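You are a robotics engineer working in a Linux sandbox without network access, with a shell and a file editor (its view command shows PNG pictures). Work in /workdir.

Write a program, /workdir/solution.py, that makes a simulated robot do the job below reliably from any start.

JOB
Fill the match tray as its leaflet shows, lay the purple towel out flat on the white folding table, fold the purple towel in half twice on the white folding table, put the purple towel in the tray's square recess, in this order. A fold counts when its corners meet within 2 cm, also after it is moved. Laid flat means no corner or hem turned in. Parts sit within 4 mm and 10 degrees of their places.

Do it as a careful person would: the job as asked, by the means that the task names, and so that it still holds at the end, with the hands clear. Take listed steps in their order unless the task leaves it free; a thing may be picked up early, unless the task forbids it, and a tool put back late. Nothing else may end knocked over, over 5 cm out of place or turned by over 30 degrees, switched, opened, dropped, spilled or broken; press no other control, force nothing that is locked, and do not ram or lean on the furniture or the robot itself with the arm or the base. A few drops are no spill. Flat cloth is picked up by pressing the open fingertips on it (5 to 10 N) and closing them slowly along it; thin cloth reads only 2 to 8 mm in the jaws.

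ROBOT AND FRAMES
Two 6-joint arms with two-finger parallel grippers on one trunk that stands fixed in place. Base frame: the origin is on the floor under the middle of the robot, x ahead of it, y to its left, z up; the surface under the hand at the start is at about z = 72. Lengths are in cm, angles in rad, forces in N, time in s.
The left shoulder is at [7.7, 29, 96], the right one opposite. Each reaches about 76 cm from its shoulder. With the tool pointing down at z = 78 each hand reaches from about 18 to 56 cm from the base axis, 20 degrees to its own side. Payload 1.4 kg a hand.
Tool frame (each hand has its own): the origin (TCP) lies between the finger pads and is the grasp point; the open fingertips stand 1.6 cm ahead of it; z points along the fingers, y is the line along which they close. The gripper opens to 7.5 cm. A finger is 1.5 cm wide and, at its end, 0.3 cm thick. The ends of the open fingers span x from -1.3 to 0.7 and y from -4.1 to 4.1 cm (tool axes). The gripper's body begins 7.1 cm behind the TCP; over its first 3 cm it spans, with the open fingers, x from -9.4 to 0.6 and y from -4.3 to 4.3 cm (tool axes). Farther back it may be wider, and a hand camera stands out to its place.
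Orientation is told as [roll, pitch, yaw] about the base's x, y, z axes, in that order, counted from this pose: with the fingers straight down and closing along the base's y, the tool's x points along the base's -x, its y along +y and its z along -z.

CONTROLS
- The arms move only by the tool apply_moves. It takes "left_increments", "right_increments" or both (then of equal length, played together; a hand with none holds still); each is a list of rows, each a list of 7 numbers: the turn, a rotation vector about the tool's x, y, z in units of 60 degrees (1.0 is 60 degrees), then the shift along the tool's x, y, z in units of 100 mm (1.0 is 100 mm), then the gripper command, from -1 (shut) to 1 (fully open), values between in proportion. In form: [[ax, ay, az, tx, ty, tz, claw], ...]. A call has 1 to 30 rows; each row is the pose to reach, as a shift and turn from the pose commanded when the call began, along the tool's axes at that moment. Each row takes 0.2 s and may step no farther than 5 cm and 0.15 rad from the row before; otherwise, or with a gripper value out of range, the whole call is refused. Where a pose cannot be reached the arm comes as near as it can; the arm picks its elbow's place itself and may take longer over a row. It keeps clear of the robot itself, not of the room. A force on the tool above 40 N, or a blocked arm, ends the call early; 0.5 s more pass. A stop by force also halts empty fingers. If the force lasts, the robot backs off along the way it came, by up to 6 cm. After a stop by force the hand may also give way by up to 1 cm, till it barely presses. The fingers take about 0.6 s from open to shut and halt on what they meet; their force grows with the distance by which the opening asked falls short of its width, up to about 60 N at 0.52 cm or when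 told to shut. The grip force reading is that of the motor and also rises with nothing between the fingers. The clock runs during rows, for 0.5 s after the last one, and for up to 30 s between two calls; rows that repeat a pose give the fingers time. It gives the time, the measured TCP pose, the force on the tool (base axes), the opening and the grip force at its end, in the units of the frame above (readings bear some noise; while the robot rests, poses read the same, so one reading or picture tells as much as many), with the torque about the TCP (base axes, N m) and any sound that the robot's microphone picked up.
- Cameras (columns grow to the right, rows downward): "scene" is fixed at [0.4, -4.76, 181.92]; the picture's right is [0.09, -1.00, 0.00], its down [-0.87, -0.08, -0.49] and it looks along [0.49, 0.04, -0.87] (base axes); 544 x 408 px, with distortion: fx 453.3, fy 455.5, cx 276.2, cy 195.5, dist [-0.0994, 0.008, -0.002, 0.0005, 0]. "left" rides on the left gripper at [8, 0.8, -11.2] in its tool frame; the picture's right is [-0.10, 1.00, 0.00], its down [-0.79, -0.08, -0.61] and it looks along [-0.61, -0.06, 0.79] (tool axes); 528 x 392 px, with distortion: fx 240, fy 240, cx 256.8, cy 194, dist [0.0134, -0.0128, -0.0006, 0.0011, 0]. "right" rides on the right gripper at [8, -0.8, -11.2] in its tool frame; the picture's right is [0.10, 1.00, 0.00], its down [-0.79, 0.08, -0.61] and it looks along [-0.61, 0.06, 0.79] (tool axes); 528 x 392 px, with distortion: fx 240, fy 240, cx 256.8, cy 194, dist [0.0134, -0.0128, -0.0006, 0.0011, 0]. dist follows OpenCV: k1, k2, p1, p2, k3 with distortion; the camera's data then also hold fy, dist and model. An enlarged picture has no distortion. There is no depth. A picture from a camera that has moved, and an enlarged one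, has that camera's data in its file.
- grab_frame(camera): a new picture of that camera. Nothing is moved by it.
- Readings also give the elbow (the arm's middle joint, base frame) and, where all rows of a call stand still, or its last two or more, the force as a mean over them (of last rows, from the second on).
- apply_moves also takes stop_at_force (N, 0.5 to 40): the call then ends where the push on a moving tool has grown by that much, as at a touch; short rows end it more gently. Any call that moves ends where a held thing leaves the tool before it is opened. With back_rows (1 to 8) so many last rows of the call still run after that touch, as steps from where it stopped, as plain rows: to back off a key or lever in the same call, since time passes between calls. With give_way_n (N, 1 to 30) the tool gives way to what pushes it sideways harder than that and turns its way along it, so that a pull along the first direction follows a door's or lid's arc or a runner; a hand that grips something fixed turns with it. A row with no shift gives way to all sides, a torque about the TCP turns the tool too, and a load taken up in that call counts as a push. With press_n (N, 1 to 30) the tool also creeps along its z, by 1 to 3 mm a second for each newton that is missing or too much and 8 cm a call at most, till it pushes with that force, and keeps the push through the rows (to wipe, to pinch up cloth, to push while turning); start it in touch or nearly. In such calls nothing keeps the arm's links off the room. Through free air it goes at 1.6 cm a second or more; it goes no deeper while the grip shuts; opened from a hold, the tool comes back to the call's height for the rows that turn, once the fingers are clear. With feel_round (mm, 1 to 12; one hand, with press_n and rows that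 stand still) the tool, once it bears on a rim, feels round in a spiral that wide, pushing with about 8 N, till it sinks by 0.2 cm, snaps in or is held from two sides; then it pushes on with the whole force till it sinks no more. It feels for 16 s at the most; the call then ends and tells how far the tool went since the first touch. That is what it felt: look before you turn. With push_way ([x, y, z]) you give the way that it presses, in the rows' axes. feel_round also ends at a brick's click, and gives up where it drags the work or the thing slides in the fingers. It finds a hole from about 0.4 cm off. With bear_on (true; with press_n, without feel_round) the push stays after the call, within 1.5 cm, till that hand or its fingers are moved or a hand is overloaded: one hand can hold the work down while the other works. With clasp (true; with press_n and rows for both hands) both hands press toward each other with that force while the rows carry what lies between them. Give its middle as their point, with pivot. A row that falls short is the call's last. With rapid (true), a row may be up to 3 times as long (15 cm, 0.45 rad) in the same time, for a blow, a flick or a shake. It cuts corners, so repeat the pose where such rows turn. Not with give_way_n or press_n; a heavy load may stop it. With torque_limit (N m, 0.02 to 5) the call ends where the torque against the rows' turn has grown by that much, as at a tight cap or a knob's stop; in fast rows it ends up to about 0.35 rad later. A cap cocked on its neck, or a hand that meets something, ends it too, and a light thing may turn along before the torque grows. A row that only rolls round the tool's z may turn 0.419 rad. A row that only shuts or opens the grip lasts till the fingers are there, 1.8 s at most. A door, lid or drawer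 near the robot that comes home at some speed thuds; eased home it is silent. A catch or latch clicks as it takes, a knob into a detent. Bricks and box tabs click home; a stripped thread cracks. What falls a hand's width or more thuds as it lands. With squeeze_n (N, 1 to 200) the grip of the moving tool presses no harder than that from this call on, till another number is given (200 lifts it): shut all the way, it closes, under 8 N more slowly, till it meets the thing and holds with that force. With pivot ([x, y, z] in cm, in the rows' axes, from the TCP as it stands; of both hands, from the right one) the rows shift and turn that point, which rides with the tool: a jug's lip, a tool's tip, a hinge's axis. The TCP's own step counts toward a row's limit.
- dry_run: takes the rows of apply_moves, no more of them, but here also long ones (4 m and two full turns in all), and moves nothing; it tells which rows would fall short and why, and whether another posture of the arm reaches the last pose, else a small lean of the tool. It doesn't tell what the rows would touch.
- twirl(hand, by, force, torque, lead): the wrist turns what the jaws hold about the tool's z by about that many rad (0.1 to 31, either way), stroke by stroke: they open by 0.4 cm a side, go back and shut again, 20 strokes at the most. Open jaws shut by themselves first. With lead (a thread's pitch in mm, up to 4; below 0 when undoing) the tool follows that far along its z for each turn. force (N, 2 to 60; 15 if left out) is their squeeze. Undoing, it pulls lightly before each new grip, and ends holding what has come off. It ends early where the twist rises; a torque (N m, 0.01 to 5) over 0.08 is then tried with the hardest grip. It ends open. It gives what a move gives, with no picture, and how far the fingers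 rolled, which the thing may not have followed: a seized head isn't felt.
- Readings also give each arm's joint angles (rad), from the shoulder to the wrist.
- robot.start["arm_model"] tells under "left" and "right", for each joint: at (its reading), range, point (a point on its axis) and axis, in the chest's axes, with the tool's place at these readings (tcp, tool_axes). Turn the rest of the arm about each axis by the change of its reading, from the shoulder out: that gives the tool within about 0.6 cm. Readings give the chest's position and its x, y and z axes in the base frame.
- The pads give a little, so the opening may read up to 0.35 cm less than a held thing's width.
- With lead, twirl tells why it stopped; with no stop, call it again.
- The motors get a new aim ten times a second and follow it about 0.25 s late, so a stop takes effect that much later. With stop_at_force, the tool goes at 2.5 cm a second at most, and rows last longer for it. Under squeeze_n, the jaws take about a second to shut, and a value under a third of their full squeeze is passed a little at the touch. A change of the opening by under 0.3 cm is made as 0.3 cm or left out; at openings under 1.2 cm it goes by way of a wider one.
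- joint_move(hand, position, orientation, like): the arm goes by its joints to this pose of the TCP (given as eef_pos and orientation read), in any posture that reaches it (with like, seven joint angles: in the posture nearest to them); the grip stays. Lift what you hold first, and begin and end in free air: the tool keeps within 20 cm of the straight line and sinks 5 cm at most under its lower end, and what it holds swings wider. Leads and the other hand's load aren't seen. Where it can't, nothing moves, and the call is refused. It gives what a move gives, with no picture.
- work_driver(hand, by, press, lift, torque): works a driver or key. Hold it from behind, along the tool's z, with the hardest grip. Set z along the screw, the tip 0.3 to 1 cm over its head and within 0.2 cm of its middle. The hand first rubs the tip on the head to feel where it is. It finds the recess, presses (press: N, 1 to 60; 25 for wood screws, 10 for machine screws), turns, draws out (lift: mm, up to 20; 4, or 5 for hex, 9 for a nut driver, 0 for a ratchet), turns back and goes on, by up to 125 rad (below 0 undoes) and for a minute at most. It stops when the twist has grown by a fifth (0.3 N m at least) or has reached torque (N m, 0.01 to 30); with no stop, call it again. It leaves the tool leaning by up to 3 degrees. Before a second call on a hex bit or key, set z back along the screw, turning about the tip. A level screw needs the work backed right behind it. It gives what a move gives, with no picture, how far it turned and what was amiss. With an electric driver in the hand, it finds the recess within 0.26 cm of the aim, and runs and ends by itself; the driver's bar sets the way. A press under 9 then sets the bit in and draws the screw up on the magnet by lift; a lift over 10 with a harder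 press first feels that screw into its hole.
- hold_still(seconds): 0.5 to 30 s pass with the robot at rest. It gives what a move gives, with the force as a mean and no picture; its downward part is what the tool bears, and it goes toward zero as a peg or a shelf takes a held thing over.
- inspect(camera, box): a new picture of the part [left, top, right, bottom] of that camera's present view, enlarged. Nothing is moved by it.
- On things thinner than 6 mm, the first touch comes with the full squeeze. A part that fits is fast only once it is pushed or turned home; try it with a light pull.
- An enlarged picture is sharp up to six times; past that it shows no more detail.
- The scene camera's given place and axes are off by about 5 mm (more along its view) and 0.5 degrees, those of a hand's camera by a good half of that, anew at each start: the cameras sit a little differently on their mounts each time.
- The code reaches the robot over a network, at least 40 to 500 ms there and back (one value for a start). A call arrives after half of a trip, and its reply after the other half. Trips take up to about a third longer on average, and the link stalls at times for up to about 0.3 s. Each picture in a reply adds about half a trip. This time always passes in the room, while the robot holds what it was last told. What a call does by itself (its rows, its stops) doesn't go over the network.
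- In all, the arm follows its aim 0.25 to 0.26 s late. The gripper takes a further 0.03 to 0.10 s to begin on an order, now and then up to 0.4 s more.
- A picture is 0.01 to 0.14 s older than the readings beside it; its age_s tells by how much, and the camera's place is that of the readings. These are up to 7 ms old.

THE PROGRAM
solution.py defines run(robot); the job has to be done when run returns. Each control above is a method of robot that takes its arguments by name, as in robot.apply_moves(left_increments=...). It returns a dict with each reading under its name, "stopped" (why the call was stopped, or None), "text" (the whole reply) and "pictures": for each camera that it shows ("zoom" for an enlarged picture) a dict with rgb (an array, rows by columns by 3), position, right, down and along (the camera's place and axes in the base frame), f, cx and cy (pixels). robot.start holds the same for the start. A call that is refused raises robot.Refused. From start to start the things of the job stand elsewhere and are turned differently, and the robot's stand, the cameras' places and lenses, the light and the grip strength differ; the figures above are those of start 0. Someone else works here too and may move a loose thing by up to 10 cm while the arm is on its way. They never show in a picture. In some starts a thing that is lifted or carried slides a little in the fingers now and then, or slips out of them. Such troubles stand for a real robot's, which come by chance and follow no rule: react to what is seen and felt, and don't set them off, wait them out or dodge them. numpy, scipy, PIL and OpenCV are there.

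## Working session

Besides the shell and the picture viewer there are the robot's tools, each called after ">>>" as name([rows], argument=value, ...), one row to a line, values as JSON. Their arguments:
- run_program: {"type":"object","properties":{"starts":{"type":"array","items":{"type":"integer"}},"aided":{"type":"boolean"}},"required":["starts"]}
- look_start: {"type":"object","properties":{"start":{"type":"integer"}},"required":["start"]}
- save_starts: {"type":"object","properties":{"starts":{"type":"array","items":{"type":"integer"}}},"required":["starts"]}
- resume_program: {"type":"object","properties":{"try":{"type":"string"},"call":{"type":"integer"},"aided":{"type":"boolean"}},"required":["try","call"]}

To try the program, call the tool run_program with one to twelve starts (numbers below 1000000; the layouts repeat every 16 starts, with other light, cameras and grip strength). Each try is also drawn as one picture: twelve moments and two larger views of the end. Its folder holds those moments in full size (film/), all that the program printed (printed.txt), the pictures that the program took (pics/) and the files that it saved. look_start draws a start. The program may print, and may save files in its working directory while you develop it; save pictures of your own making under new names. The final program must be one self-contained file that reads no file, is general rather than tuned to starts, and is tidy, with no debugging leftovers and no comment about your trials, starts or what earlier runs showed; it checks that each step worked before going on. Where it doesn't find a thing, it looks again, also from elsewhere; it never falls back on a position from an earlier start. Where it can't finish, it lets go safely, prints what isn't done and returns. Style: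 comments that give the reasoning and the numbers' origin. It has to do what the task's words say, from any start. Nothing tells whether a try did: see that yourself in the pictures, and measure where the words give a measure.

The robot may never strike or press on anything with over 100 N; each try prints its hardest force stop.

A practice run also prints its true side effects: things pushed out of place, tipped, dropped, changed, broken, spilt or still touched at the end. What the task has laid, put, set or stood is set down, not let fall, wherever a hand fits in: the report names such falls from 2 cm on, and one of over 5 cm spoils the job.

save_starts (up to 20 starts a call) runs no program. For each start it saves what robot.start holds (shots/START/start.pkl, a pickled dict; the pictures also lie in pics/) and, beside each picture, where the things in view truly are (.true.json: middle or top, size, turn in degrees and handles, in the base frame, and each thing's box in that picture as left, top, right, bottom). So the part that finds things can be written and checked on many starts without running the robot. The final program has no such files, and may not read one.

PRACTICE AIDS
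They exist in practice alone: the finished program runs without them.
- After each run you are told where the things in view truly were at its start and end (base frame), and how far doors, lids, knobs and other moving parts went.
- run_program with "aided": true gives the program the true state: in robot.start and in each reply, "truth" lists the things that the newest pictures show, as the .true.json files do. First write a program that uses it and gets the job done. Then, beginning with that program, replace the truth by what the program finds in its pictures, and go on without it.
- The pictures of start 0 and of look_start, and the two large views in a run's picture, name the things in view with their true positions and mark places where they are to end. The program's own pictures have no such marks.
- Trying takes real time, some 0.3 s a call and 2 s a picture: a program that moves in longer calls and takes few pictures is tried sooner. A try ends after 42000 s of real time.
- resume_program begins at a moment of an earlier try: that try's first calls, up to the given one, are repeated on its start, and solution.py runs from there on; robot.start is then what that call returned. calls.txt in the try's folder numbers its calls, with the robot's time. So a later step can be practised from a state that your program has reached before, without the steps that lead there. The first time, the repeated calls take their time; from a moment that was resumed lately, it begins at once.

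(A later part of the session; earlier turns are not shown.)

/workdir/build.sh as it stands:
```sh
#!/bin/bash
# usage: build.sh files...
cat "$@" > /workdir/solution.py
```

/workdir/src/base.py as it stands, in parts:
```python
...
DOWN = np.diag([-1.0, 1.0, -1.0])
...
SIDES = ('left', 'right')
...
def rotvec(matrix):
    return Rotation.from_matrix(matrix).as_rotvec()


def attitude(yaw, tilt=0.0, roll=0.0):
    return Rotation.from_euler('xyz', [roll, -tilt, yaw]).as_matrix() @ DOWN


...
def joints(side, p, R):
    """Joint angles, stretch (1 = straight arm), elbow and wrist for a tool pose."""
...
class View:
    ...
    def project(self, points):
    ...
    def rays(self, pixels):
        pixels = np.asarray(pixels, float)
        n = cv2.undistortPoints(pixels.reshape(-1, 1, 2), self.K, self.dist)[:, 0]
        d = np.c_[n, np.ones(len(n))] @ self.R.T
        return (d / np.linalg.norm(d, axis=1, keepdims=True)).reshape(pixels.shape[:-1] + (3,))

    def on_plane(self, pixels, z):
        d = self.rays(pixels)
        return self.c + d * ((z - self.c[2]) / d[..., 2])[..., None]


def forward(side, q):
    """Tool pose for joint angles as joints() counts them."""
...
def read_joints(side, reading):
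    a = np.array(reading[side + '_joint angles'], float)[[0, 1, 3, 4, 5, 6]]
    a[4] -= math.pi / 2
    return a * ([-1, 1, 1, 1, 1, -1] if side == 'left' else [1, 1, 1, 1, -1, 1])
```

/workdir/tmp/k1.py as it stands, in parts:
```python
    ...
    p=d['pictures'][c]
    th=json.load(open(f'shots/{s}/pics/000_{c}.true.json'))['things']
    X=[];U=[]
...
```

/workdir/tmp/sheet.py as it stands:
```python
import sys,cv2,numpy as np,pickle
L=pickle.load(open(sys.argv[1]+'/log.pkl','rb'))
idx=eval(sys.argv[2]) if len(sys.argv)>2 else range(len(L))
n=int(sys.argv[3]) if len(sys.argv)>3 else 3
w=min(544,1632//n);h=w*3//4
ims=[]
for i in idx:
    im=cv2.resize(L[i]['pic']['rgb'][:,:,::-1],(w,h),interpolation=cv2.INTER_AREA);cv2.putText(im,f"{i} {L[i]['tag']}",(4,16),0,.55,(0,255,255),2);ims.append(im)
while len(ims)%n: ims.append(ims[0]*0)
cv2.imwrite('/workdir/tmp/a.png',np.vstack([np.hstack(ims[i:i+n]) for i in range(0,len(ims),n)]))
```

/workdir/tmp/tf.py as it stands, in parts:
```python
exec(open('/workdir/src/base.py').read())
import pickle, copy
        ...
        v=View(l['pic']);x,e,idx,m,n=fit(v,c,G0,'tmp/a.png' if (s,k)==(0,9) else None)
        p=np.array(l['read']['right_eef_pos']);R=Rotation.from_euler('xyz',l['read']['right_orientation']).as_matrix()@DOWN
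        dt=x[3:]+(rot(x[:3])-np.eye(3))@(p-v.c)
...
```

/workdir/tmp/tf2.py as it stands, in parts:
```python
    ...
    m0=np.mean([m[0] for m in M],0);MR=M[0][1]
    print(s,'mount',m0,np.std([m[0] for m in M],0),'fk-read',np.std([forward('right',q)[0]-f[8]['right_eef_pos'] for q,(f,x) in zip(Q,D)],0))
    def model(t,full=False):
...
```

>>> run_program(starts=[4,9], aided=true)

```text
start 4: the program ran to its end; ended at 37 s after 24 calls; force stops 0; side effects: none; picture: runs/005_start4/film.png
truly, at the start (base frame, cm): red match ball middle [26.0, -6.0, 75.8], turned -90.0 degrees; yellow match ball middle [34.0, -6.0, 75.8], turned -90.0 degrees; white match ball middle [44.7, -11.8, 75.1], turned -9.0 degrees; blue match chalk middle [25.7, 9.4, 73.3], turned -170.0 degrees; green match chalk middle [26.9, 4.0, 73.3], turned 47.0 degrees; sand shot timer middle [36.0, 4.0, 74.5], turned 8.0 degrees; capped tip pick middle [25.6, -13.5, 74.1], turned -20.0 degrees; round tip shaper middle [34.4, -12.9, 73.5], turned -36.0 degrees; purple towel middle [58.7, -4.6, 73.8], its own corners [[51.8, -5.5, 72.4], [57.3, -12.7, 72.4], [62.6, -12.3, 72.3], [63.9, 9.1, 72.7]], 41% lying open; white folding table top [54.0, 30.0, 72.0], turned -90.0 degrees; tray's square recess top [33.0, -29.9, 72.4], turned -90.0 degrees; black ball rest middle [34.0, -6.0, 72.6], turned -90.0 degrees; wooden match tray middle [39.5, -29.9, 72.9], turned -90.0 degrees
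truly, at the end (base frame, cm): red match ball middle [26.0, -6.0, 75.8], turned -90.0 degrees; yellow match ball middle [34.0, -6.0, 75.8], turned -90.0 degrees; white match ball middle [44.7, -11.8, 75.1], turned -9.0 degrees; blue match chalk middle [25.7, 9.4, 73.3], turned -170.0 degrees; green match chalk middle [26.9, 4.0, 73.3], turned 47.0 degrees; sand shot timer middle [36.0, 4.0, 74.5], turned 8.0 degrees; capped tip pick middle [25.6, -13.5, 74.1], turned -20.0 degrees; round tip shaper middle [34.4, -12.9, 73.5], turned -36.0 degrees; purple towel middle [39.4, 20.5, 73.0], its own corners [[35.9, 23.3, 72.3], [46.7, 22.1, 72.3], [48.2, 19.3, 73.7], [23.4, 18.8, 74.8]], 48% lying open; white folding table top [54.0, 30.0, 72.0], turned -90.0 degrees; tray's square recess top [33.0, -29.9, 72.4], turned -90.0 degrees; wooden match tray middle [39.5, -29.9, 72.9], turned -90.0 degrees; green t-shirt middle [36.9, 62.0, 75.5], its own corners (two of the hem, then the upper outer ends) [[28.8, 62.5, 72.2], [36.4, 64.3, 72.1], [38.5, 52.2, 72.1], [30.8, 69.3, 72.3]], the middle of its top edge [46.1, 56.7, 72.2], 17% lying open; black ball rest middle [34.0, -6.0, 72.6], turned -90.0 degrees
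 t=9.9 real=49 left p=[63.27, 7.36, 74.4] o=[0.0, -0.613, -0.375] F=[2.0, -1.0, 0.7] gap=4.9 gf=0.0
down t=12.1 real=68 left p=[63.88, 7.26, 73.47] o=[0.0, -0.64, -0.377] F=[-5.2, 2.0, 4.7] gap=4.9 gf=0.0
shut t=16.7 real=127 left p=[64.25, 6.92, 73.48] o=[0.002, -0.654, -0.381] F=[-1.9, 0.6, 3.0] gap=0.39 gf=53.1
up t=19.7 real=169 left p=[59.29, 10.43, 86.27] o=[0.012, -0.529, -0.388] F=[0.8, -0.4, -1.4] gap=0.37 gf=53.0
up t=24.4 real=232 left p=[48.01, 21.82, 112.36] o=[-0.011, -0.784, -0.019] F=[2.0, -0.7, 1.1] gap=0.36 gf=53.7
{'name': 'purple towel', 'centre': [49.3, 21.5, 95.3], 'corners': [[42.2, 27.5, 90.9], [43.5, 18.1, 86.9], [52.8, 19.0, 89.4], [55.8, 26.2, 87.1]], 'top_z': 112.3, 'own_corners': [[42.2, 27.5, 90.9], [50.4, 21.7, 78.1], [49.4, 17.6, 90.0], [48.5, 21.6, 111.9]], 'lies_open': 0.14}
 t=32.0 real=340 left p=[26.06, 21.63, 76.03] o=[-0.004, -0.019, 0.009] F=[-0.5, 0.4, -0.1] gap=0.36 gf=52.7
{'name': 'purple towel', 'centre': [39.4, 20.6, 73.1], 'corners': [[48.3, 29.6, 72.7], [24.1, 21.5, 75.8], [30.1, 13.9, 73.2], [49.3, 14.3, 73.4]], 'top_z': 75.9, 'own_corners': [[36.0, 23.3, 72.3], [46.7, 22.1, 72.3], [48.2, 19.3, 73.7], [25.9, 21.6, 74.7]], 'lies_open': 0.46}
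{'name': 'purple towel', 'centre': [39.4, 20.5, 73.0], 'corners': [[48.2, 29.6, 72.7], [22.8, 20.3, 73.4], [29.6, 13.5, 73.3], [49.3, 14.3, 73.4]], 'top_z': 75.3, 'own_corners': [[35.9, 23.3, 72.3], [46.7, 22.1, 72.3], [48.2, 19.3, 73.7], [23.4, 18.8, 74.8]], 'lies_open': 0.48}
 t=36.4 real=395 left p=[24.58, 34.95, 97.31] o=[0.002, 0.023, 0.012] F=[-0.4, -1.0, -0.2] gap=3.76 gf=0.0

start 9: the program ran to its end; ended at 11 s after 10 calls; force stops 0; side effects: none; picture: runs/005_start9/film.png
truly, at the start (base frame, cm): red match ball middle [24.0, -3.4, 75.8], turned -90.0 degrees; yellow match ball middle [32.0, -3.4, 75.8], turned -90.0 degrees; white match ball middle [40.0, -3.3, 75.8], turned -90.0 degrees; blue match chalk middle [26.5, -10.1, 73.3], turned -87.0 degrees; green match chalk middle [36.9, -14.8, 73.3], turned 81.0 degrees; sand shot timer middle [49.4, 9.6, 74.5], turned 91.0 degrees; capped tip pick middle [33.2, 3.6, 74.1], turned -157.0 degrees; round tip shaper middle [59.8, -11.4, 73.5], turned -91.0 degrees; purple towel middle [57.7, -1.8, 74.1], its own corners [[52.9, -2.4, 72.4], [56.5, -10.9, 72.5], [62.8, -9.4, 72.3], [62.6, 9.3, 72.8]], 36% lying open; white folding table top [54.0, 30.0, 72.0], turned -90.0 degrees; tray's square recess top [33.0, -29.9, 72.4], turned -90.0 degrees; black ball rest middle [32.0, -3.4, 72.6], turned -90.0 degrees; wooden match tray middle [39.5, -29.9, 72.9], turned -90.0 degrees
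truly, at the end (base frame, cm): red match ball middle [24.0, -3.4, 75.8], turned -90.0 degrees; yellow match ball middle [32.0, -3.4, 75.8], turned -90.0 degrees; white match ball middle [40.0, -3.3, 75.8], turned -90.0 degrees; blue match chalk middle [26.5, -10.1, 73.3], turned -87.0 degrees; green match chalk middle [36.9, -14.8, 73.3], turned 81.0 degrees; sand shot timer middle [49.4, 9.6, 74.5], turned 91.0 degrees; capped tip pick middle [33.2, 3.6, 74.1], turned -157.0 degrees; round tip shaper middle [59.8, -11.4, 73.5], turned -91.0 degrees; purple towel middle [57.7, -1.8, 74.1], its own corners [[52.9, -2.4, 72.4], [56.5, -10.9, 72.5], [62.8, -9.4, 72.3], [62.6, 9.3, 72.8]], 36% lying open; white folding table top [54.0, 30.0, 72.0], turned -90.0 degrees; tray's square recess top [33.0, -29.9, 72.4], turned -90.0 degrees; wooden match tray middle [39.5, -29.9, 72.9], turned -90.0 degrees; black ball rest middle [32.0, -3.4, 72.6], turned -90.0 degrees
```

```bash
cd /workdir; python3 tmp/sheet.py runs/005_start4 "[0,2,3,4,5,7,8,9,10]"; cp tmp/a.png tmp/b.png; cat > tmp/side.py <<'E'
exec(open('/workdir/src/base.py').read())
import pickle
L=pickle.load(open('runs/005_start9/log.pkl','rb'));o=[]
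for i,ax in((0,0),(2,1)):
    l=L[i];v=View(l['pic']);p=np.array(l['read']['right_eef_pos']);R=Rotation.from_euler('xyz',l['read']['right_orientation']).as_matrix()@DOWN
    a=np.arange(-13,13,1/30);z=np.arange(-23,4,1/30);A,Z=np.meshgrid(a,z)
    uv=v.project(p+A[...,None]*R[:,ax]+Z[...,None]*R[:,2]).astype('f4')
    im=cv2.remap(v.rgb[:,:,::-1],uv[...,0],uv[...,1],cv2.INTER_CUBIC);im=(255*(im/255)**.6).astype('u1')
    for k in range(-12,13,2): cv2.line(im,((k+13)*30,0),((k+13)*30,810),(0,200,255) if k else (0,0,255),1);cv2.putText(im,str(k),((k+13)*30+2,805),0,.45,(255,0,0),1)
    for k in range(-22,4,2): cv2.line(im,(0,(k+23)*30),(780,(k+23)*30),(0,200,255) if k else (0,0,255),1);cv2.putText(im,str(k),(2,(k+23)*30-2),0,.45,(255,0,0),1)
    o.append(im)
cv2.imwrite('tmp/a.png',np.hstack(o))
E
python3 tmp/side.py
```

```text
(no output)
```

View /workdir/tmp/b.png

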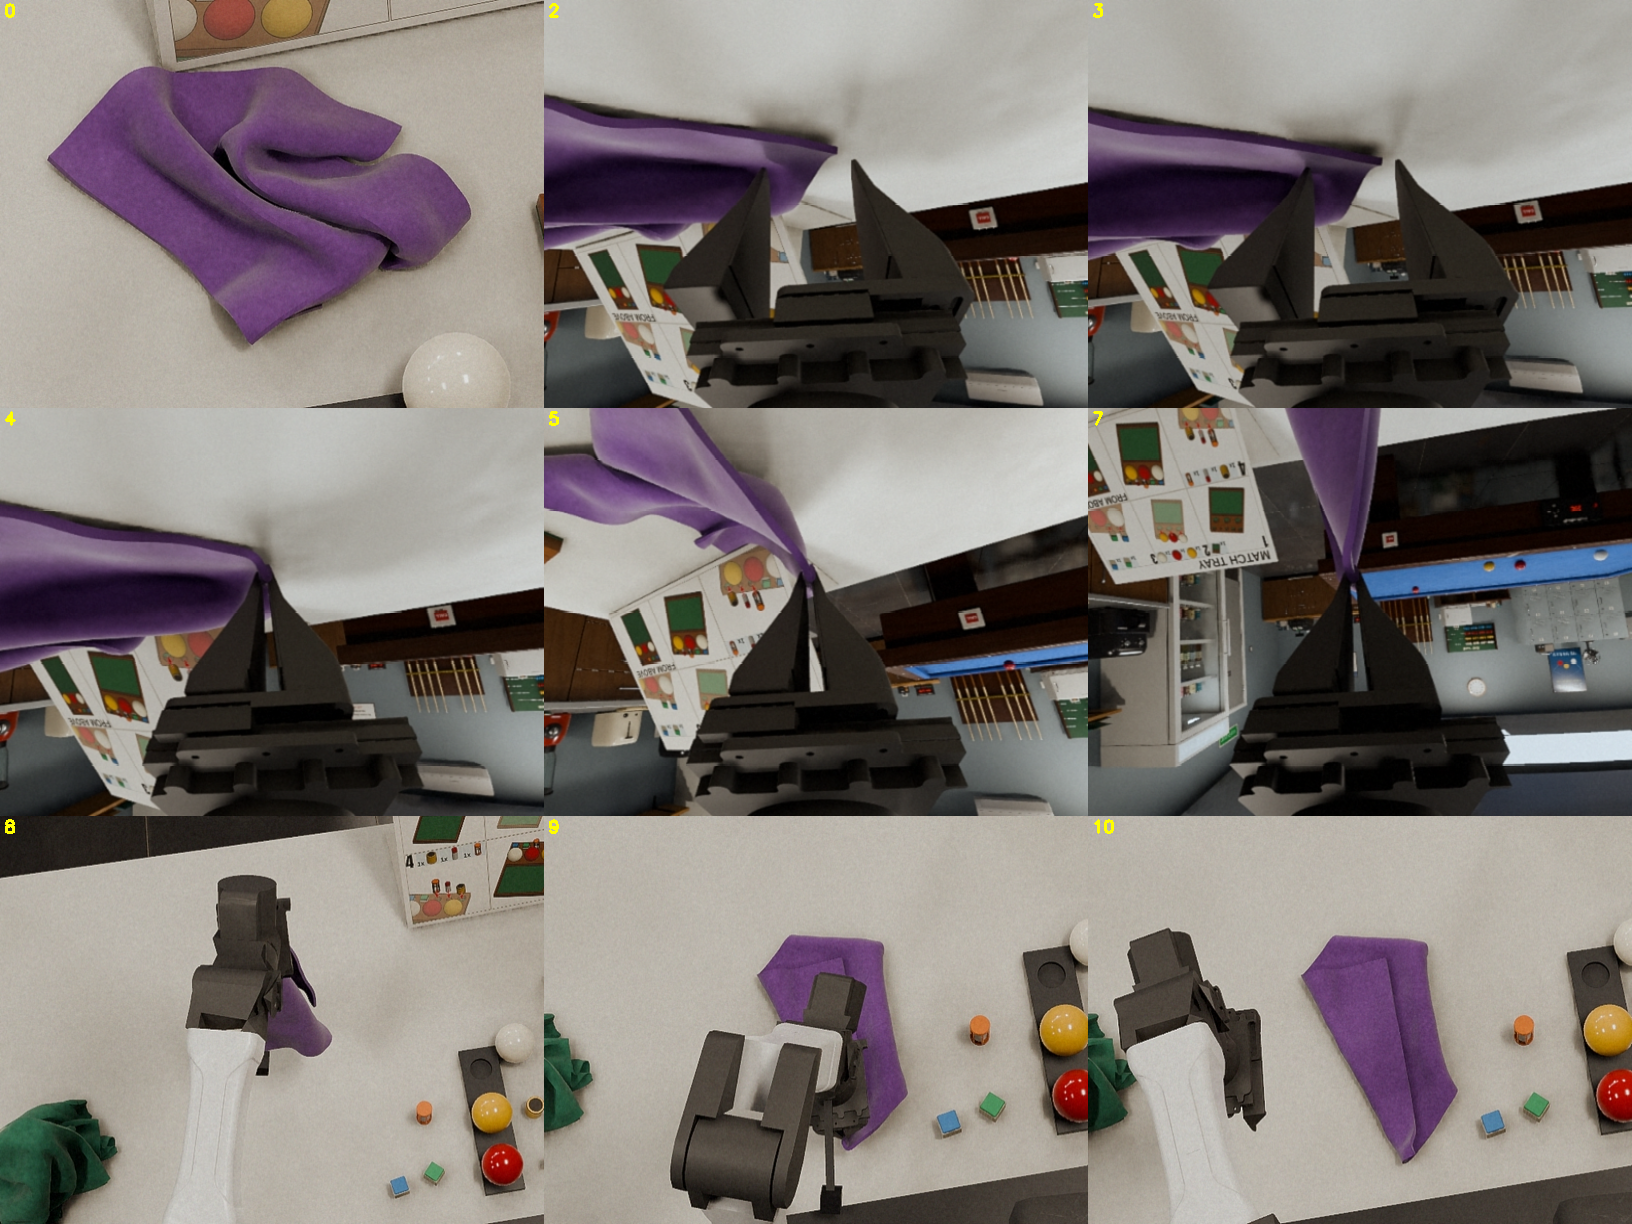

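View /workdir/tmp/a.png

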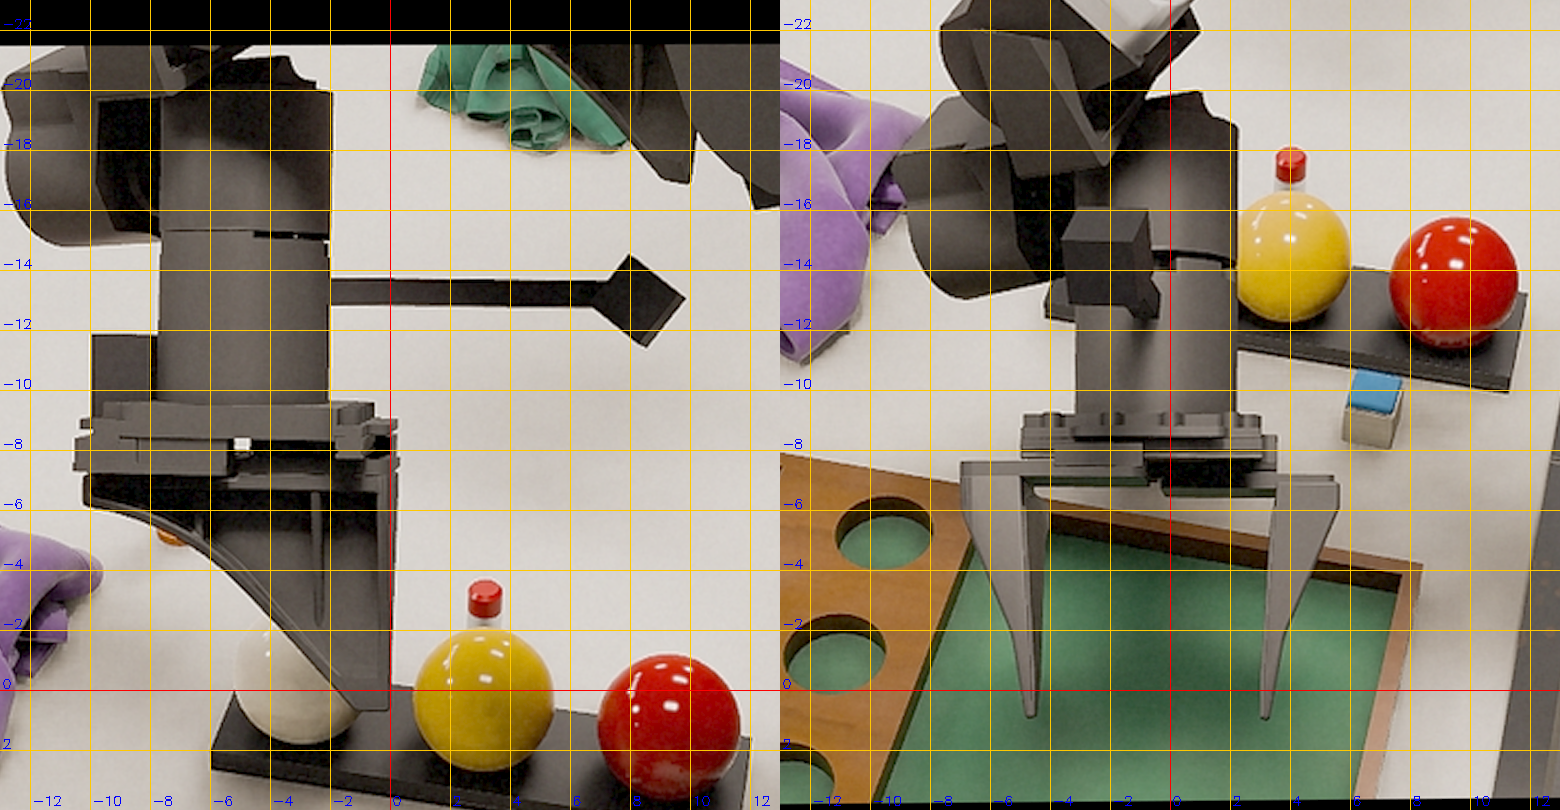

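```bash
cd /workdir
cat > tmp/e3.py <<'E'
def run(robot):
    rng=np.random.default_rng(1);rad=math.radians
    cmd={};log=[];t0=time.time()
    def rec(r,tag):
        log.append(dict(tag=tag,cmd={h:(c[0].copy(),c[1].copy()) for h,c in cmd.items()},r={k:v for k,v in r.items() if k not in('pictures','truth')}));return r
    def eul(R): return [float(x) for x in Rotation.from_matrix(R@DOWN).as_euler('xyz')]
    def go(tag,n,tg,hold=0,g=0.0,**kw):
        a={}
        for h,(p,R) in tg.items():
            p0,R0=cmd[h];d=R0.T@(p-p0);w=rotvec(R0.T@R)
            a[h+'_increments']=[[float(x) for x in [*(w*min(1,i/n)/(math.pi/3)),*(d*min(1,i/n)/10),g]] for i in range(1,n+1+hold)]
            cmd[h]=(p.copy(),R.copy())
        return rec(robot.apply_moves(**a,**kw),tag)
    home={'left':(np.array([35,30,88.]),attitude(0)),'right':(np.array([50,-28,86.]),attitude(0,rad(18)))}
    for h,(p,R) in home.items():
        r=robot.joint_move(hand=h,position=[float(x) for x in p],orientation=eul(R));cmd[h]=(p,R);rec(r,'jm')
    q0={h:joints(h,*home[h])[0] for h in SIDES};q={h:q0[h].copy() for h in SIDES}
    for i in range(48):
        amp=(.06,.02,.008)[i%3]
        for h in SIDES: q[h]=q0[h]+rng.uniform(-1,1,6)*amp if i%3==0 else q[h]+rng.uniform(-1,1,6)*amp
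        go('rnd',(4,2,1)[i%3],{h:forward(h,q[h]) for h in SIDES},hold=(i//3)%2*2)
    p,R=np.array([35,30,76.]),attitude(0)
    def probe():
        go('up',4,{'left':(cmd['left'][0]+[0,0,5],cmd['left'][1])})
        qq=joints('left',*cmd['left'])[0]
        for s in(1,-1,1): go('probe',4,{'left':forward('left',qq+s*.04)})
        rec(robot.joint_move(hand='left',position=[35,30,79.],orientation=[0,0,0]),'jm');cmd['left']=(np.array([35,30,79.]),R);go('above',3,{'left':(p,R)})
    go('above',6,{'left':(p,R)})
    for z in (75,74,73.5,73,72.5,72,71.5,71,72,73,74,75): go('plain',2,{'left':(np.array([35,30,z]),R)},hold=2)
    go('saf',10,{'left':(np.array([35,30,71.]),R)},stop_at_force=4);probe()
    go('press',8,{'left':(p,R)},press_n=7);go('press',8,{'left':(p,R)},press_n=7);probe()
    pickle.dump(log,open('log.pkl','wb'))
E
./build.sh src/base.py src/dev.py tmp/e3.py
```

```text
(no output)
```

>>> run_program(starts=[4,5])

```text
start 4: the program ran to its end; ended at 118 s after 78 calls; force stops 0; side effects: none; picture: runs/006_start4/film.png
truly, at the start (base frame, cm): red match ball middle [26.0, -6.0, 75.8], turned -90.0 degrees; yellow match ball middle [34.0, -6.0, 75.8], turned -90.0 degrees; white match ball middle [44.7, -11.8, 75.1], turned -9.0 degrees; blue match chalk middle [25.7, 9.4, 73.3], turned -170.0 degrees; green match chalk middle [26.9, 4.0, 73.3], turned 47.0 degrees; sand shot timer middle [36.0, 4.0, 74.5], turned 8.0 degrees; capped tip pick middle [25.6, -13.5, 74.1], turned -20.0 degrees; round tip shaper middle [34.4, -12.9, 73.5], turned -36.0 degrees; purple towel middle [58.7, -4.6, 73.8], its own corners [[51.8, -5.5, 72.4], [57.3, -12.7, 72.4], [62.6, -12.3, 72.3], [63.9, 9.1, 72.7]], 41% lying open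; white folding table top [54.0, 30.0, 72.0], turned -90.0 degrees; tray's square recess top [33.0, -29.9, 72.4], turned -90.0 degrees; black ball rest middle [34.0, -6.0, 72.6], turned -90.0 degrees; wooden match tray middle [39.5, -29.9, 72.9], turned -90.0 degrees
truly, at the end (base frame, cm): red match ball middle [26.0, -6.0, 75.8], turned -90.0 degrees; yellow match ball middle [34.0, -6.0, 75.8], turned -90.0 degrees; white match ball middle [44.7, -11.8, 75.1], turned -9.0 degrees; blue match chalk middle [25.7, 9.4, 73.3], turned -170.0 degrees; green match chalk middle [26.9, 4.0, 73.3], turned 47.0 degrees; sand shot timer middle [36.0, 4.0, 74.5], turned 8.0 degrees; capped tip pick middle [25.6, -13.5, 74.1], turned -20.0 degrees; round tip shaper middle [34.4, -12.9, 73.5], turned -36.0 degrees; purple towel middle [58.7, -4.6, 73.8], its own corners [[51.8, -5.5, 72.4], [57.3, -12.7, 72.4], [62.6, -12.3, 72.3], [63.9, 9.1, 72.7]], 41% lying open; white folding table top [54.0, 30.0, 72.0], turned -90.0 degrees; tray's square recess top [33.0, -29.9, 72.4], turned -90.0 degrees; wooden match tray middle [39.5, -29.9, 72.9], turned -90.0 degrees; match tray leaflet middle [79.2, -19.2, 85.3], turned -87.0 degrees; black ball rest middle [34.0, -6.0, 72.6], turned -90.0 degrees; green t-shirt middle [36.9, 62.0, 75.5], its own corners (two of the hem, then the upper outer ends) [[28.8, 62.5, 72.2], [36.4, 64.3, 72.1], [38.5, 52.2, 72.1], [30.8, 69.3, 72.3]], the middle of its top edge [46.1, 56.7, 72.2], 17% lying open

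start 5: the program ran to its end; ended at 106 s after 78 calls; force stops 0; side effects: none; picture: runs/006_start5/film.png
truly, at the start (base frame, cm): red match ball middle [21.0, -11.0, 75.8], turned -90.0 degrees; yellow match ball middle [28.7, -18.0, 75.1], turned 3.0 degrees; white match ball middle [43.7, -10.0, 75.1], turned -14.0 degrees; blue match chalk middle [18.2, 7.3, 73.3], turned -127.0 degrees; green match chalk middle [24.4, -0.5, 73.3], turned 61.0 degrees; sand shot timer middle [35.4, -17.7, 74.5], turned -98.0 degrees; capped tip pick middle [30.8, 1.4, 74.1], turned 61.0 degrees; round tip shaper middle [42.4, -18.8, 73.5], turned -80.0 degrees; purple towel middle [53.7, -7.1, 73.9], its own corners [[48.2, -7.6, 72.4], [53.3, -16.6, 72.5], [58.4, -14.7, 72.3], [57.6, 4.3, 72.8]], 36% lying open; white folding table top [49.0, 25.0, 72.0], turned -90.0 degrees; tray's square recess top [28.0, -34.9, 72.4], turned -90.0 degrees; black ball rest middle [29.0, -11.0, 72.6], turned -90.0 degrees; wooden match tray middle [34.5, -34.9, 72.9], turned -90.0 degrees
truly, at the end (base frame, cm): red match ball middle [21.0, -11.0, 75.8], turned -90.0 degrees; yellow match ball middle [28.7, -18.0, 75.1], turned 3.0 degrees; white match ball middle [43.7, -10.0, 75.1], turned -14.0 degrees; green match chalk middle [24.4, -0.5, 73.3], turned 61.0 degrees; sand shot timer middle [35.4, -17.7, 74.5], turned -98.0 degrees; capped tip pick middle [30.8, 1.4, 74.1], turned 61.0 degrees; round tip shaper middle [42.4, -18.8, 73.5], turned -80.0 degrees; purple towel middle [53.7, -7.1, 73.9], its own corners [[48.2, -7.6, 72.4], [53.3, -16.6, 72.5], [58.4, -14.7, 72.3], [57.6, 4.3, 72.8]], 36% lying open; white folding table top [49.0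, 25.0, 72.0], turned -90.0 degrees; tray's square recess top [28.0, -34.9, 72.4], turned -90.0 degrees; match tray leaflet middle [73.8, -26.5, 85.3], turned -91.0 degrees; wooden match tray middle [34.5, -34.9, 72.9], turned -90.0 degrees; green t-shirt middle [31.9, 57.0, 75.5], its own corners (two of the hem, then the upper outer ends) [[23.8, 57.5, 72.2], [31.4, 59.3, 72.1], [33.5, 47.2, 72.1], [25.8, 64.3, 72.3]], the middle of its top edge [41.1, 51.7, 72.2], 17% lying open; black ball rest middle [29.0, -11.0, 72.6], turned -90.0 degrees
```

```bash
cd /workdir; cat > tmp/a3.py <<'E'
exec(open('/workdir/src/base.py').read())
import pickle,sys
np.set_printoptions(precision=1,suppress=True,linewidth=170)
for run in ('006_start4','006_start5'):
  L=pickle.load(open(f'runs/{run}/log.pkl','rb'))
  for h in SIDES:
    D=[l for l in L if l['tag']=='rnd'];qc=np.array([joints(h,*l['cmd'][h])[0] for l in D]);qm=np.array([read_joints(h,l['r']) for l in D])
    e=(qc-qm)[1:]*1000;dq=np.diff(qm,axis=0)*1000
    print(run,h)
    for j in range(6):
        o=[]
        for lo,hi in((2.5,10),(10,25),(25,200)):
            for s in(1,-1):
                k=(dq[:,j]*s>lo)&(dq[:,j]*s<=hi);o.append('%5.1f~%3.1f(%2d)'%(e[k,j].mean(),e[k,j].std(),k.sum()) if k.any() else ' '*13)
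        k=abs(dq[:,j])<=1.1
        print('  j',j,*o,'stuck',e[k,j].min().round(1) if k.any() else '',e[k,j].max().round(1) if k.any() else '')
  if run.endswith('4'):
   for l in L:
    if l['tag'] not in('rnd','jm'):
        r=l['r'];print(l['tag'],r['time'],'cmdz',l['cmd']['left'][0][2].round(1),r['left_eef_pos'],r['left_ft_force'],r.get('left_mean force',''),(joints('left',*l['cmd']['left'])[0]-read_joints('left',r))*1000,r['stopped'] or '',[k for k in r if not k.startswith(('left_','right_','chest','time','text','stopped','left joints','right joints'))] or '')
E
python3 tmp/a3.py
```

```text
006_start4 left
  j 0   4.3~2.4( 7)  -2.1~2.9( 4)   5.8~2.0( 4)  -4.6~2.1( 4)   5.8~1.4( 5)  -5.1~0.9( 6) stuck -6.9 6.1
  j 1   9.1~1.4( 5) -14.5~1.1( 3)   9.2~0.0( 1) -14.6~1.9( 4)  10.7~2.4( 5) -16.8~3.1( 4) stuck -11.8 11.8
  j 2   5.2~3.0( 7)  -9.6~3.2( 4)   6.0~1.5( 3)  -6.5~1.2( 2)   9.3~3.8( 5) -10.3~2.0( 4) stuck -11.5 6.9
  j 3   3.8~6.3( 7)  -6.0~6.3( 4)   6.9~0.9( 2)  -8.3~3.3( 4)   7.8~2.6( 4)  -9.8~0.9( 4) stuck -10.6 6.8
  j 4   6.0~1.8( 4)  -3.3~3.8( 6)   7.2~2.7( 3)  -7.0~2.2( 3)   7.7~0.0( 2)  -8.2~0.9( 3) stuck -10.9 7.9
  j 5   5.8~1.3( 4)  -3.9~2.4( 6)   5.8~1.3( 3)  -5.5~0.0( 1)   7.4~3.0( 7)  -6.3~3.2( 5) stuck -9.1 3.9
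006_start4 right
  j 0   4.3~1.8( 5)  -4.1~2.0(11)   3.8~0.3( 2)  -3.8~1.5( 9)   4.8~0.8( 6)  -3.6~0.9( 4) stuck -5.0 4.3
  j 1  12.6~3.4( 3) -15.1~4.3( 5)  12.1~1.9( 4) -16.0~1.9( 6)  11.3~1.5( 3) -17.4~1.6( 2) stuck -20.6 10.7
  j 2   2.9~2.9( 5)  -7.4~4.1( 8)   6.4~2.3( 2) -10.0~2.0( 4)   5.5~4.8( 5)  -9.6~4.4( 5) stuck -14.7 10.0
  j 3   5.6~3.3( 8)  -5.1~3.5( 7)   6.1~3.3( 6)  -9.2~2.3( 7)   7.3~2.8( 5)  -7.5~2.7( 4) stuck -6.7 11.9
  j 4   5.2~5.3( 7)  -5.0~3.4( 6)   9.6~3.8( 5) -10.0~1.8( 3)  10.3~3.2( 2)  -8.6~1.4( 2) stuck -10.4 11.0
  j 5   5.6~1.9( 6)  -5.9~1.7( 6)   6.8~2.2( 7)  -8.9~0.6( 4)   6.1~0.1( 3)  -5.1~1.9( 3) stuck -10.1 4.4
above 74.2 cmdz 76.0 [35.23, 30.29, 76.31] [1.1, -0.8, -0.2]  [-7.   8.3  6.4 -7.1 -5.2 -2. ]  
plain 75.7 cmdz 75 [35.35, 30.23, 75.45] [0.1, -0.5, 1.2] [0.41, 0.12, 1.03] [-5.  12.2  6.9 -8.5 -5.2  0. ]  
plain 77.3 cmdz 74 [35.41, 30.23, 74.46] [0.0, 0.7, -0.1] [0.4, 0.07, 0.75] [-5.  11.   8.8 -9.2 -5.2  0. ]  
plain 78.9 cmdz 73.5 [35.38, 30.24, 73.95] [0.5, 0.1, 0.5] [0.25, -0.05, 0.88] [-5.  12.2  7.2 -8.8 -5.2 -2. ]  
plain 80.5 cmdz 73 [35.34, 30.23, 73.55] [0.1, 0.8, 4.6] [-0.31, 0.34, 4.91] [ -5.   15.6   8.2 -14.2  -5.2   0. ]  
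plain 82.0 cmdz 72.5 [35.33, 30.24, 73.54] [-0.5, 0.5, 7.8] [-0.51, 0.74, 7.33] [ -5.   29.2   8.8 -28.5  -5.2  -2. ]  
plain 83.6 cmdz 72 [35.33, 30.24, 73.52] [-0.5, -0.4, 11.5] [-1.07, 0.73, 11.25] [ -5.   45.1   9.  -44.5  -5.2  -2. ]  
plain 85.2 cmdz 71.5 [35.33, 30.24, 73.5] [-1.7, 0.4, 15.3] [-1.84, 0.28, 15.41] [ -5.   61.1   8.9 -60.3  -5.2  -2. ]  
plain 86.8 cmdz 71 [35.33, 30.23, 73.49] [-2.0, 0.4, 19.8] [-2.45, 0.5, 20.03] [ -5.   73.2  13.3 -82.   -5.2  -2. ]  
plain 88.3 cmdz 72 [35.34, 30.23, 73.52] [-0.3, -0.6, 13.5] [-0.24, -0.3, 13.42] [ -5.   43.1  14.  -50.5  -5.2  -2. ]  
plain 89.9 cmdz 73 [35.34, 30.23, 73.55] [0.4, 0.1, 6.8] [0.83, -0.11, 6.26] [ -5.   11.6  13.2 -19.2  -5.2   0. ]  
plain 91.5 cmdz 74 [35.26, 30.22, 73.61] [0.7, -0.6, -1.6] [0.87, -0.04, -0.78] [ -5.  -17.    8.8   7.8  -5.2   0. ]  
plain 93.1 cmdz 75 [35.19, 30.2, 74.54] [1.0, 1.2, -1.0] [1.14, 0.08, -0.86] [ -3.  -16.8   4.9  14.5  -5.2   0. ]  
saf 95.2 cmdz 71.0 [35.38, 30.28, 73.57] [0.5, -0.1, 0.4]  [ -5.   80.2   6.3 -75.   -7.2   0. ] stopped in row 7 (left hand): the force on the tool changed by as much as was asked; the commanded pose now lies on the row's line, as far along as the tool got 
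up 96.7 cmdz 76.0 [34.83, 30.28, 77.88] [-0.3, -0.2, -0.5]  [ -5.   53.3   9.4 -67.1  -7.2   0. ]  
probe 98.3 cmdz 74.8 [32.56, 31.83, 77.61] [0.8, 0.0, -0.4]  [ -0.   86.3  25.4 -72.1   4.8   7. ]  
probe 99.9 cmdz 77.7 [37.78, 28.47, 79.55] [-0.2, 0.3, -0.8]  [ -9.   45.3  22.4 -93.1 -14.2 -10. ]  
probe 101.5 cmdz 74.8 [32.33, 31.88, 77.58] [-1.1, -0.6, 1.2]  [ -2.   86.3  20.4 -72.1   1.8   5. ]  
above 103.8 cmdz 76.0 [35.27, 30.23, 76.44] [0.3, 0.3, 0.6]  [ -2.   13.3   3.4  -6.1 -10.2  -5. ]  
press 106.2 cmdz 76.0 [35.39, 30.22, 74.02] [0.9, 0.1, 0.9] [0.02, 0.15, 0.92] [ -2.  -58.7  -5.6  77.9 -10.2  -5. ]  
press 108.6 cmdz 76.0 [35.31, 30.21, 73.55] [-0.8, 1.8, 9.3] [-0.49, 0.77, 6.29] [ -2.  -72.7  -9.6  91.9 -10.2  -5. ]  
up 110.2 cmdz 81.0 [34.56, 30.21, 76.86] [0.4, -0.2, -1.4]  [  -2.  -103.4  -50.9  139.9  -10.2   -5. ]  
probe 111.7 cmdz 79.7 [32.32, 31.6, 76.4] [-1.1, -0.9, 0.4]  [  3.  -86.4 -22.9 130.9  10.8   9. ]  
probe 113.5 cmdz 82.8 [37.53, 28.15, 78.63] [2.6, -0.1, 0.0]  [ -5.  -97.4 -52.9 124.9  -5.2  -5. ]  
probe 115.1 cmdz 79.7 [32.41, 31.55, 76.39] [-0.4, -0.4, 0.6]  [  5.  -80.4 -29.9 141.9   8.8  10. ]  
above 117.5 cmdz 76.0 [35.24, 30.26, 76.45] [1.2, 0.5, 0.5]  [-3.  13.3  4.4 -9.1 -9.2 -5. ]  
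006_start5 left
  j 0   3.5~2.7( 8)  -2.2~2.5( 6)   4.4~1.2( 6)  -5.6~1.1( 4)   5.2~1.7( 5)  -4.3~0.6( 5) stuck -6.9 4.2
  j 1   9.9~2.9( 5) -17.5~4.4( 3)   9.8~3.4( 2) -15.9~2.0( 4)  11.9~2.9( 5) -18.3~4.3( 4) stuck -14.9 7.8
  j 2   4.7~5.6( 6)  -6.5~4.3( 5)   8.1~3.0( 5)  -4.0~0.3( 2)  10.8~3.5( 4)  -8.3~3.7( 4) stuck -11.8 12.1
  j 3   3.8~3.7( 5)  -9.6~1.6( 2)  10.7~1.2( 3) -14.0~2.3( 4)  14.3~3.4( 3) -10.7~1.4( 5) stuck -12.2 12.5
  j 4   8.5~1.7( 5)  -6.9~3.8( 5)  11.0~0.9( 2)  -9.7~0.4( 3)  12.2~1.5( 2) -11.6~3.7( 4) stuck -8.8 9.9
  j 5   6.2~2.5( 7)  -2.7~2.5( 7)   6.8~0.4( 3)  -5.5~0.0( 1)   6.6~2.5( 6)  -6.5~1.5( 5) stuck -8.7 5.9
006_start5 right
  j 0   4.6~1.0( 5)  -3.4~1.5(11)   2.6~0.0( 1)  -4.1~1.5(10)   4.8~2.5( 6)  -3.8~0.4( 4) stuck -5.0 4.3
  j 1  10.5~8.3( 5) -16.6~5.7( 5)  14.0~1.2( 4) -20.3~2.1( 6)  16.0~2.6( 3) -19.4~2.4( 2) stuck -24.8 8.9
  j 2   4.8~3.4( 6)  -8.4~6.5( 8)   4.5~0.6( 3)  -7.9~4.5( 5)   4.9~6.6( 4)  -8.4~4.0( 5) stuck -14.7 6.0
  j 3   8.8~5.6( 5)  -7.8~6.3( 4)   8.4~2.8(10)  -7.7~4.0( 6)   7.1~1.8( 3)  -8.7~5.7( 5) stuck -13.0 2.9
  j 4   8.0~3.8( 6)  -8.4~3.1( 9)   9.1~0.6( 4) -12.1~4.2( 2)   8.8~2.3( 2) -12.1~0.1( 2) stuck -5.8 8.7
  j 5   5.9~2.9( 8)  -5.2~1.7( 5)   5.8~1.1( 6)  -6.6~2.4( 5)   6.4~3.8( 3)  -6.1~3.2( 3) stuck -2.7 2.4
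```

```bash
cd /workdir
cat > tmp/sh.py <<'E'
exec(open('/workdir/src/base.py').read())
import pickle
def tri(obs):
    A=np.zeros((3,3));b=np.zeros(3)
    for s,u in obs:
        v=View(pickle.load(open(f'shots/{s}/start.pkl','rb'))['pictures']['scene']);d=v.rays(np.array(u)/1.5);M=np.eye(3)-np.outer(d,d);A+=M;b+=M@v.c
    return np.linalg.solve(A,b).round(1)
print(tri([(9,(309,505)),(8,(420,485)),(5,(382,473)),(3,(706,388))]))
print(tri([(9,(312,530)),(8,(420,510)),(5,(384,505))]))
v=View(pickle.load(open(f'shots/9/start.pkl','rb'))['pictures']['scene'])
print(v.on_plane(np.array([95,540])/1.5,85))
for s in range(16):
    d=pickle.load(open(f'shots/{s}/start.pkl','rb'));print(s,[ (v['f'],v['rgb'].shape[:2]) for k,v in d['pictures'].items() if k!='scene'],d['chest position'],d['left_eef_pos'],d['right_eef_pos'])
E
python3 tmp/sh.py
```

```text
[ 15.8 -44.9  87.8]
[ 16.2 -42.   76.6]
[ -7.73784435 -42.17462634  85.        ]
0 [(240.0, (392, 528)), (240.0, (392, 528))] [-0.02, 0.02, 96.01] [30.59, 13.89, 99.3] [34.47, -19.42, 93.77]
1 [(240.0, (392, 528)), (240.0, (392, 528))] [-0.0, 0.02, 96.0] [31.47, 10.95, 93.85] [38.23, -21.21, 93.72]
2 [(240.0, (392, 528)), (240.0, (392, 528))] [-0.0, 0.01, 95.99] [24.76, 31.3, 101.9] [27.21, 1.46, 93.82]
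3 [(240.0, (392, 528)), (240.0, (392, 528))] [-0.01, 0.0, 96.0] [29.14, 16.12, 101.22] [32.51, -7.22, 93.81]
4 [(240.0, (392, 528)), (240.0, (392, 528))] [-0.0, 0.0, 96.01] [30.45, 14.16, 99.46] [35.02, -18.19, 93.74]
5 [(240.0, (392, 528)), (240.0, (392, 528))] [-0.01, 0.0, 96.0] [31.61, 10.73, 93.85] [29.35, -15.85, 101.6]
6 [(240.0, (392, 528)), (240.0, (392, 528))] [-0.01, -0.02, 96.0] [30.72, 13.6, 101.32] [29.34, -15.94, 100.87]
7 [(240.0, (392, 528)), (240.0, (392, 528))] [0.02, 0.01, 95.97] [26.72, 6.58, 96.82] [33.21, -21.36, 93.72]
8 [(240.0, (392, 528)), (240.0, (392, 528))] [-0.0, -0.0, 95.97] [32.26, 9.65, 93.82] [29.05, -16.49, 99.05]
9 [(240.0, (392, 528)), (240.0, (392, 528))] [0.02, -0.02, 96.01] [25.96, 8.02, 99.92] [25.61, -9.18, 101.58]
10 [(240.0, (392, 528)), (240.0, (392, 528))] [0.0, -0.0, 96.0] [37.04, 13.5, 93.79] [35.48, -17.33, 96.13]
11 [(240.0, (392, 528)), (240.0, (392, 528))] [-0.01, 0.01, 96.01] [29.88, 15.51, 98.78] [26.9, -6.5, 100.54]
12 [(240.0, (392, 528)), (240.0, (392, 528))] [-0.02, 0.0, 96.01] [33.01, 6.38, 93.88] [38.84, -32.4, 93.72]
13 [(240.0, (392, 528)), (240.0, (392, 528))] [-0.01, 0.0, 96.02] [37.27, 13.28, 93.84] [35.76, -16.7, 95.75]
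14 [(240.0, (392, 528)), (240.0, (392, 528))] [0.02, -0.01, 96.01] [30.02, 14.01, 98.9] [31.12, -12.79, 100.48]
15 [(240.0, (392, 528)), (240.0, (392, 528))] [0.01, 0.01, 96.0] [25.03, 11.04, 101.74] [35.44, -17.41, 93.75]
```

```bash
cd /workdir; cat > tmp/col.py <<'E'
exec(open('/workdir/src/base.py').read())
import pickle,json
np.set_printoptions(precision=2,suppress=True,linewidth=170)
def white(rgb):
    f=rgb.reshape(-1,3).astype('f4');s=f.min(1);k=(s>np.percentile(s,80))&(f.max(1)-s<.3*f.max(1));return np.median(f[k],0)
S={}
for s in range(16):
    d=pickle.load(open(f'shots/{s}/start.pkl','rb'));W=[]
    for c in('scene','left','right'):
        rgb=d['pictures'][c]['rgb'];w=white(rgb);W.append(w)
        hsv=cv2.cvtColor(rgb.astype('f4')/w,cv2.COLOR_RGB2HSV)
        for t in json.load(open(f'shots/{s}/pics/000_{c}.true.json'))['things']:
            if 'box' not in t or 'leaflet' in t['name'] or 'rest' in t['name']:continue
            b=t['box'];h=hsv[b[1]:b[3],b[0]:b[2]].reshape(-1,3);h=h[(h[:,1]>.3)&(h[:,2]>.2)]
            if len(h)>15:S.setdefault(t['name'],[]).append(h)
    print(s,*W)
import matplotlib;matplotlib.use('Agg');import matplotlib.pyplot as plt
fig,ax=plt.subplots(3,4,figsize=(16,10))
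for a,(n,h) in zip(ax.ravel(),S.items()):
    h=np.concatenate([x[np.random.permutation(len(x))[:300]] for x in h]);a.scatter((h[:,0]+30)%360-30,h[:,1],c=h[:,2],s=2,vmin=.2,vmax=1.1);a.set_title(n);a.set_xticks(range(-30,331,30));a.grid()
plt.tight_layout();plt.savefig('tmp/a.png')
E
python3 tmp/col.py
```

```text
0 [215. 214. 208.] [197. 200. 195.] [210. 203. 195.]
1 [216. 213. 209.] [212. 196. 182.] [214. 203. 194.]
2 [187. 180. 171.] [214. 206. 194.] [171. 168. 160.]
3 [204. 204. 201.] [246. 232. 222.] [178. 167. 166.]
4 [189. 183. 173.] [179. 180. 176.] [189. 176. 164.]
5 [208. 193. 183.] [205. 190. 182.] [194. 181. 173.]
6 [237. 230. 227.] [227. 218. 212.] [206. 196. 190.]
7 [197. 184. 172.] [194. 178. 165.] [189. 183. 174.]
8 [196. 186. 175.] [203. 192. 180.] [161. 153. 144.]
9 [189. 181. 173.] [212. 188. 171.] [207. 191. 178.]
10 [204. 194. 184.] [178. 174. 167.] [205. 196. 189.]
11 [200. 191. 180.] [201. 183. 169.] [219. 211. 198.]
12 [206. 203. 195.] [174. 169. 163.] [203. 187. 174.]
13 [217. 208. 205.] [228. 215. 204.] [210. 213. 211.]
14 [227. 216. 207.] [185. 176. 169.] [239. 224. 216.]
15 [205. 192. 187.] [229. 217. 208.] [212. 202. 192.]Traceback (most recent call last):
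  File "/workdir/tmp/col.py", line 17, in <module>
    import matplotlib;matplotlib.use('Agg');import matplotlib.pyplot as plt
    ^^^^^^^^^^^^^^^^^
ModuleNotFoundError: No module named 'matplotlib'
```

```bash
cd /workdir; sed -i '/^import matplotlib/,$d' tmp/col.py; sed -i 's/    print(s,\*W)/    pass/' tmp/col.py; cat >> tmp/col.py <<'E'
o=[]
for n,h in S.items():
    h=np.concatenate([x[np.random.permutation(len(x))[:400]] for x in h]);im=np.full((240,800,3),255,'u1')
    for k in range(-30,331,30): cv2.line(im,((k+30)*2+20,0),((k+30)*2+20,220),(200,200,200),1);cv2.putText(im,str(k),((k+30)*2+10,235),0,.4,(0,0,0),1)
    for k in(.4,.6,.8,1):cv2.line(im,(0,int(220-(k-.3)*280)),(800,int(220-(k-.3)*280)),(200,200,200),1);cv2.putText(im,str(k),(760,int(220-(k-.3)*280)),0,.4,(0,0,0),1)
    for a in h: im[int(220-(a[1]-.3)*280),int((a[0]+30)%360*2+20)]=(255*(1-min(1,a[2])),0,255*min(1,a[2]))
    cv2.putText(im,n,(400,20),0,.6,(0,0,0),1);o.append(im)
o=o[:10]
cv2.imwrite('tmp/a.png',np.vstack([np.hstack(o[i:i+2]) for i in range(0,10,2)]))
E
python3 tmp/col.py
```

```text
(no output)
```

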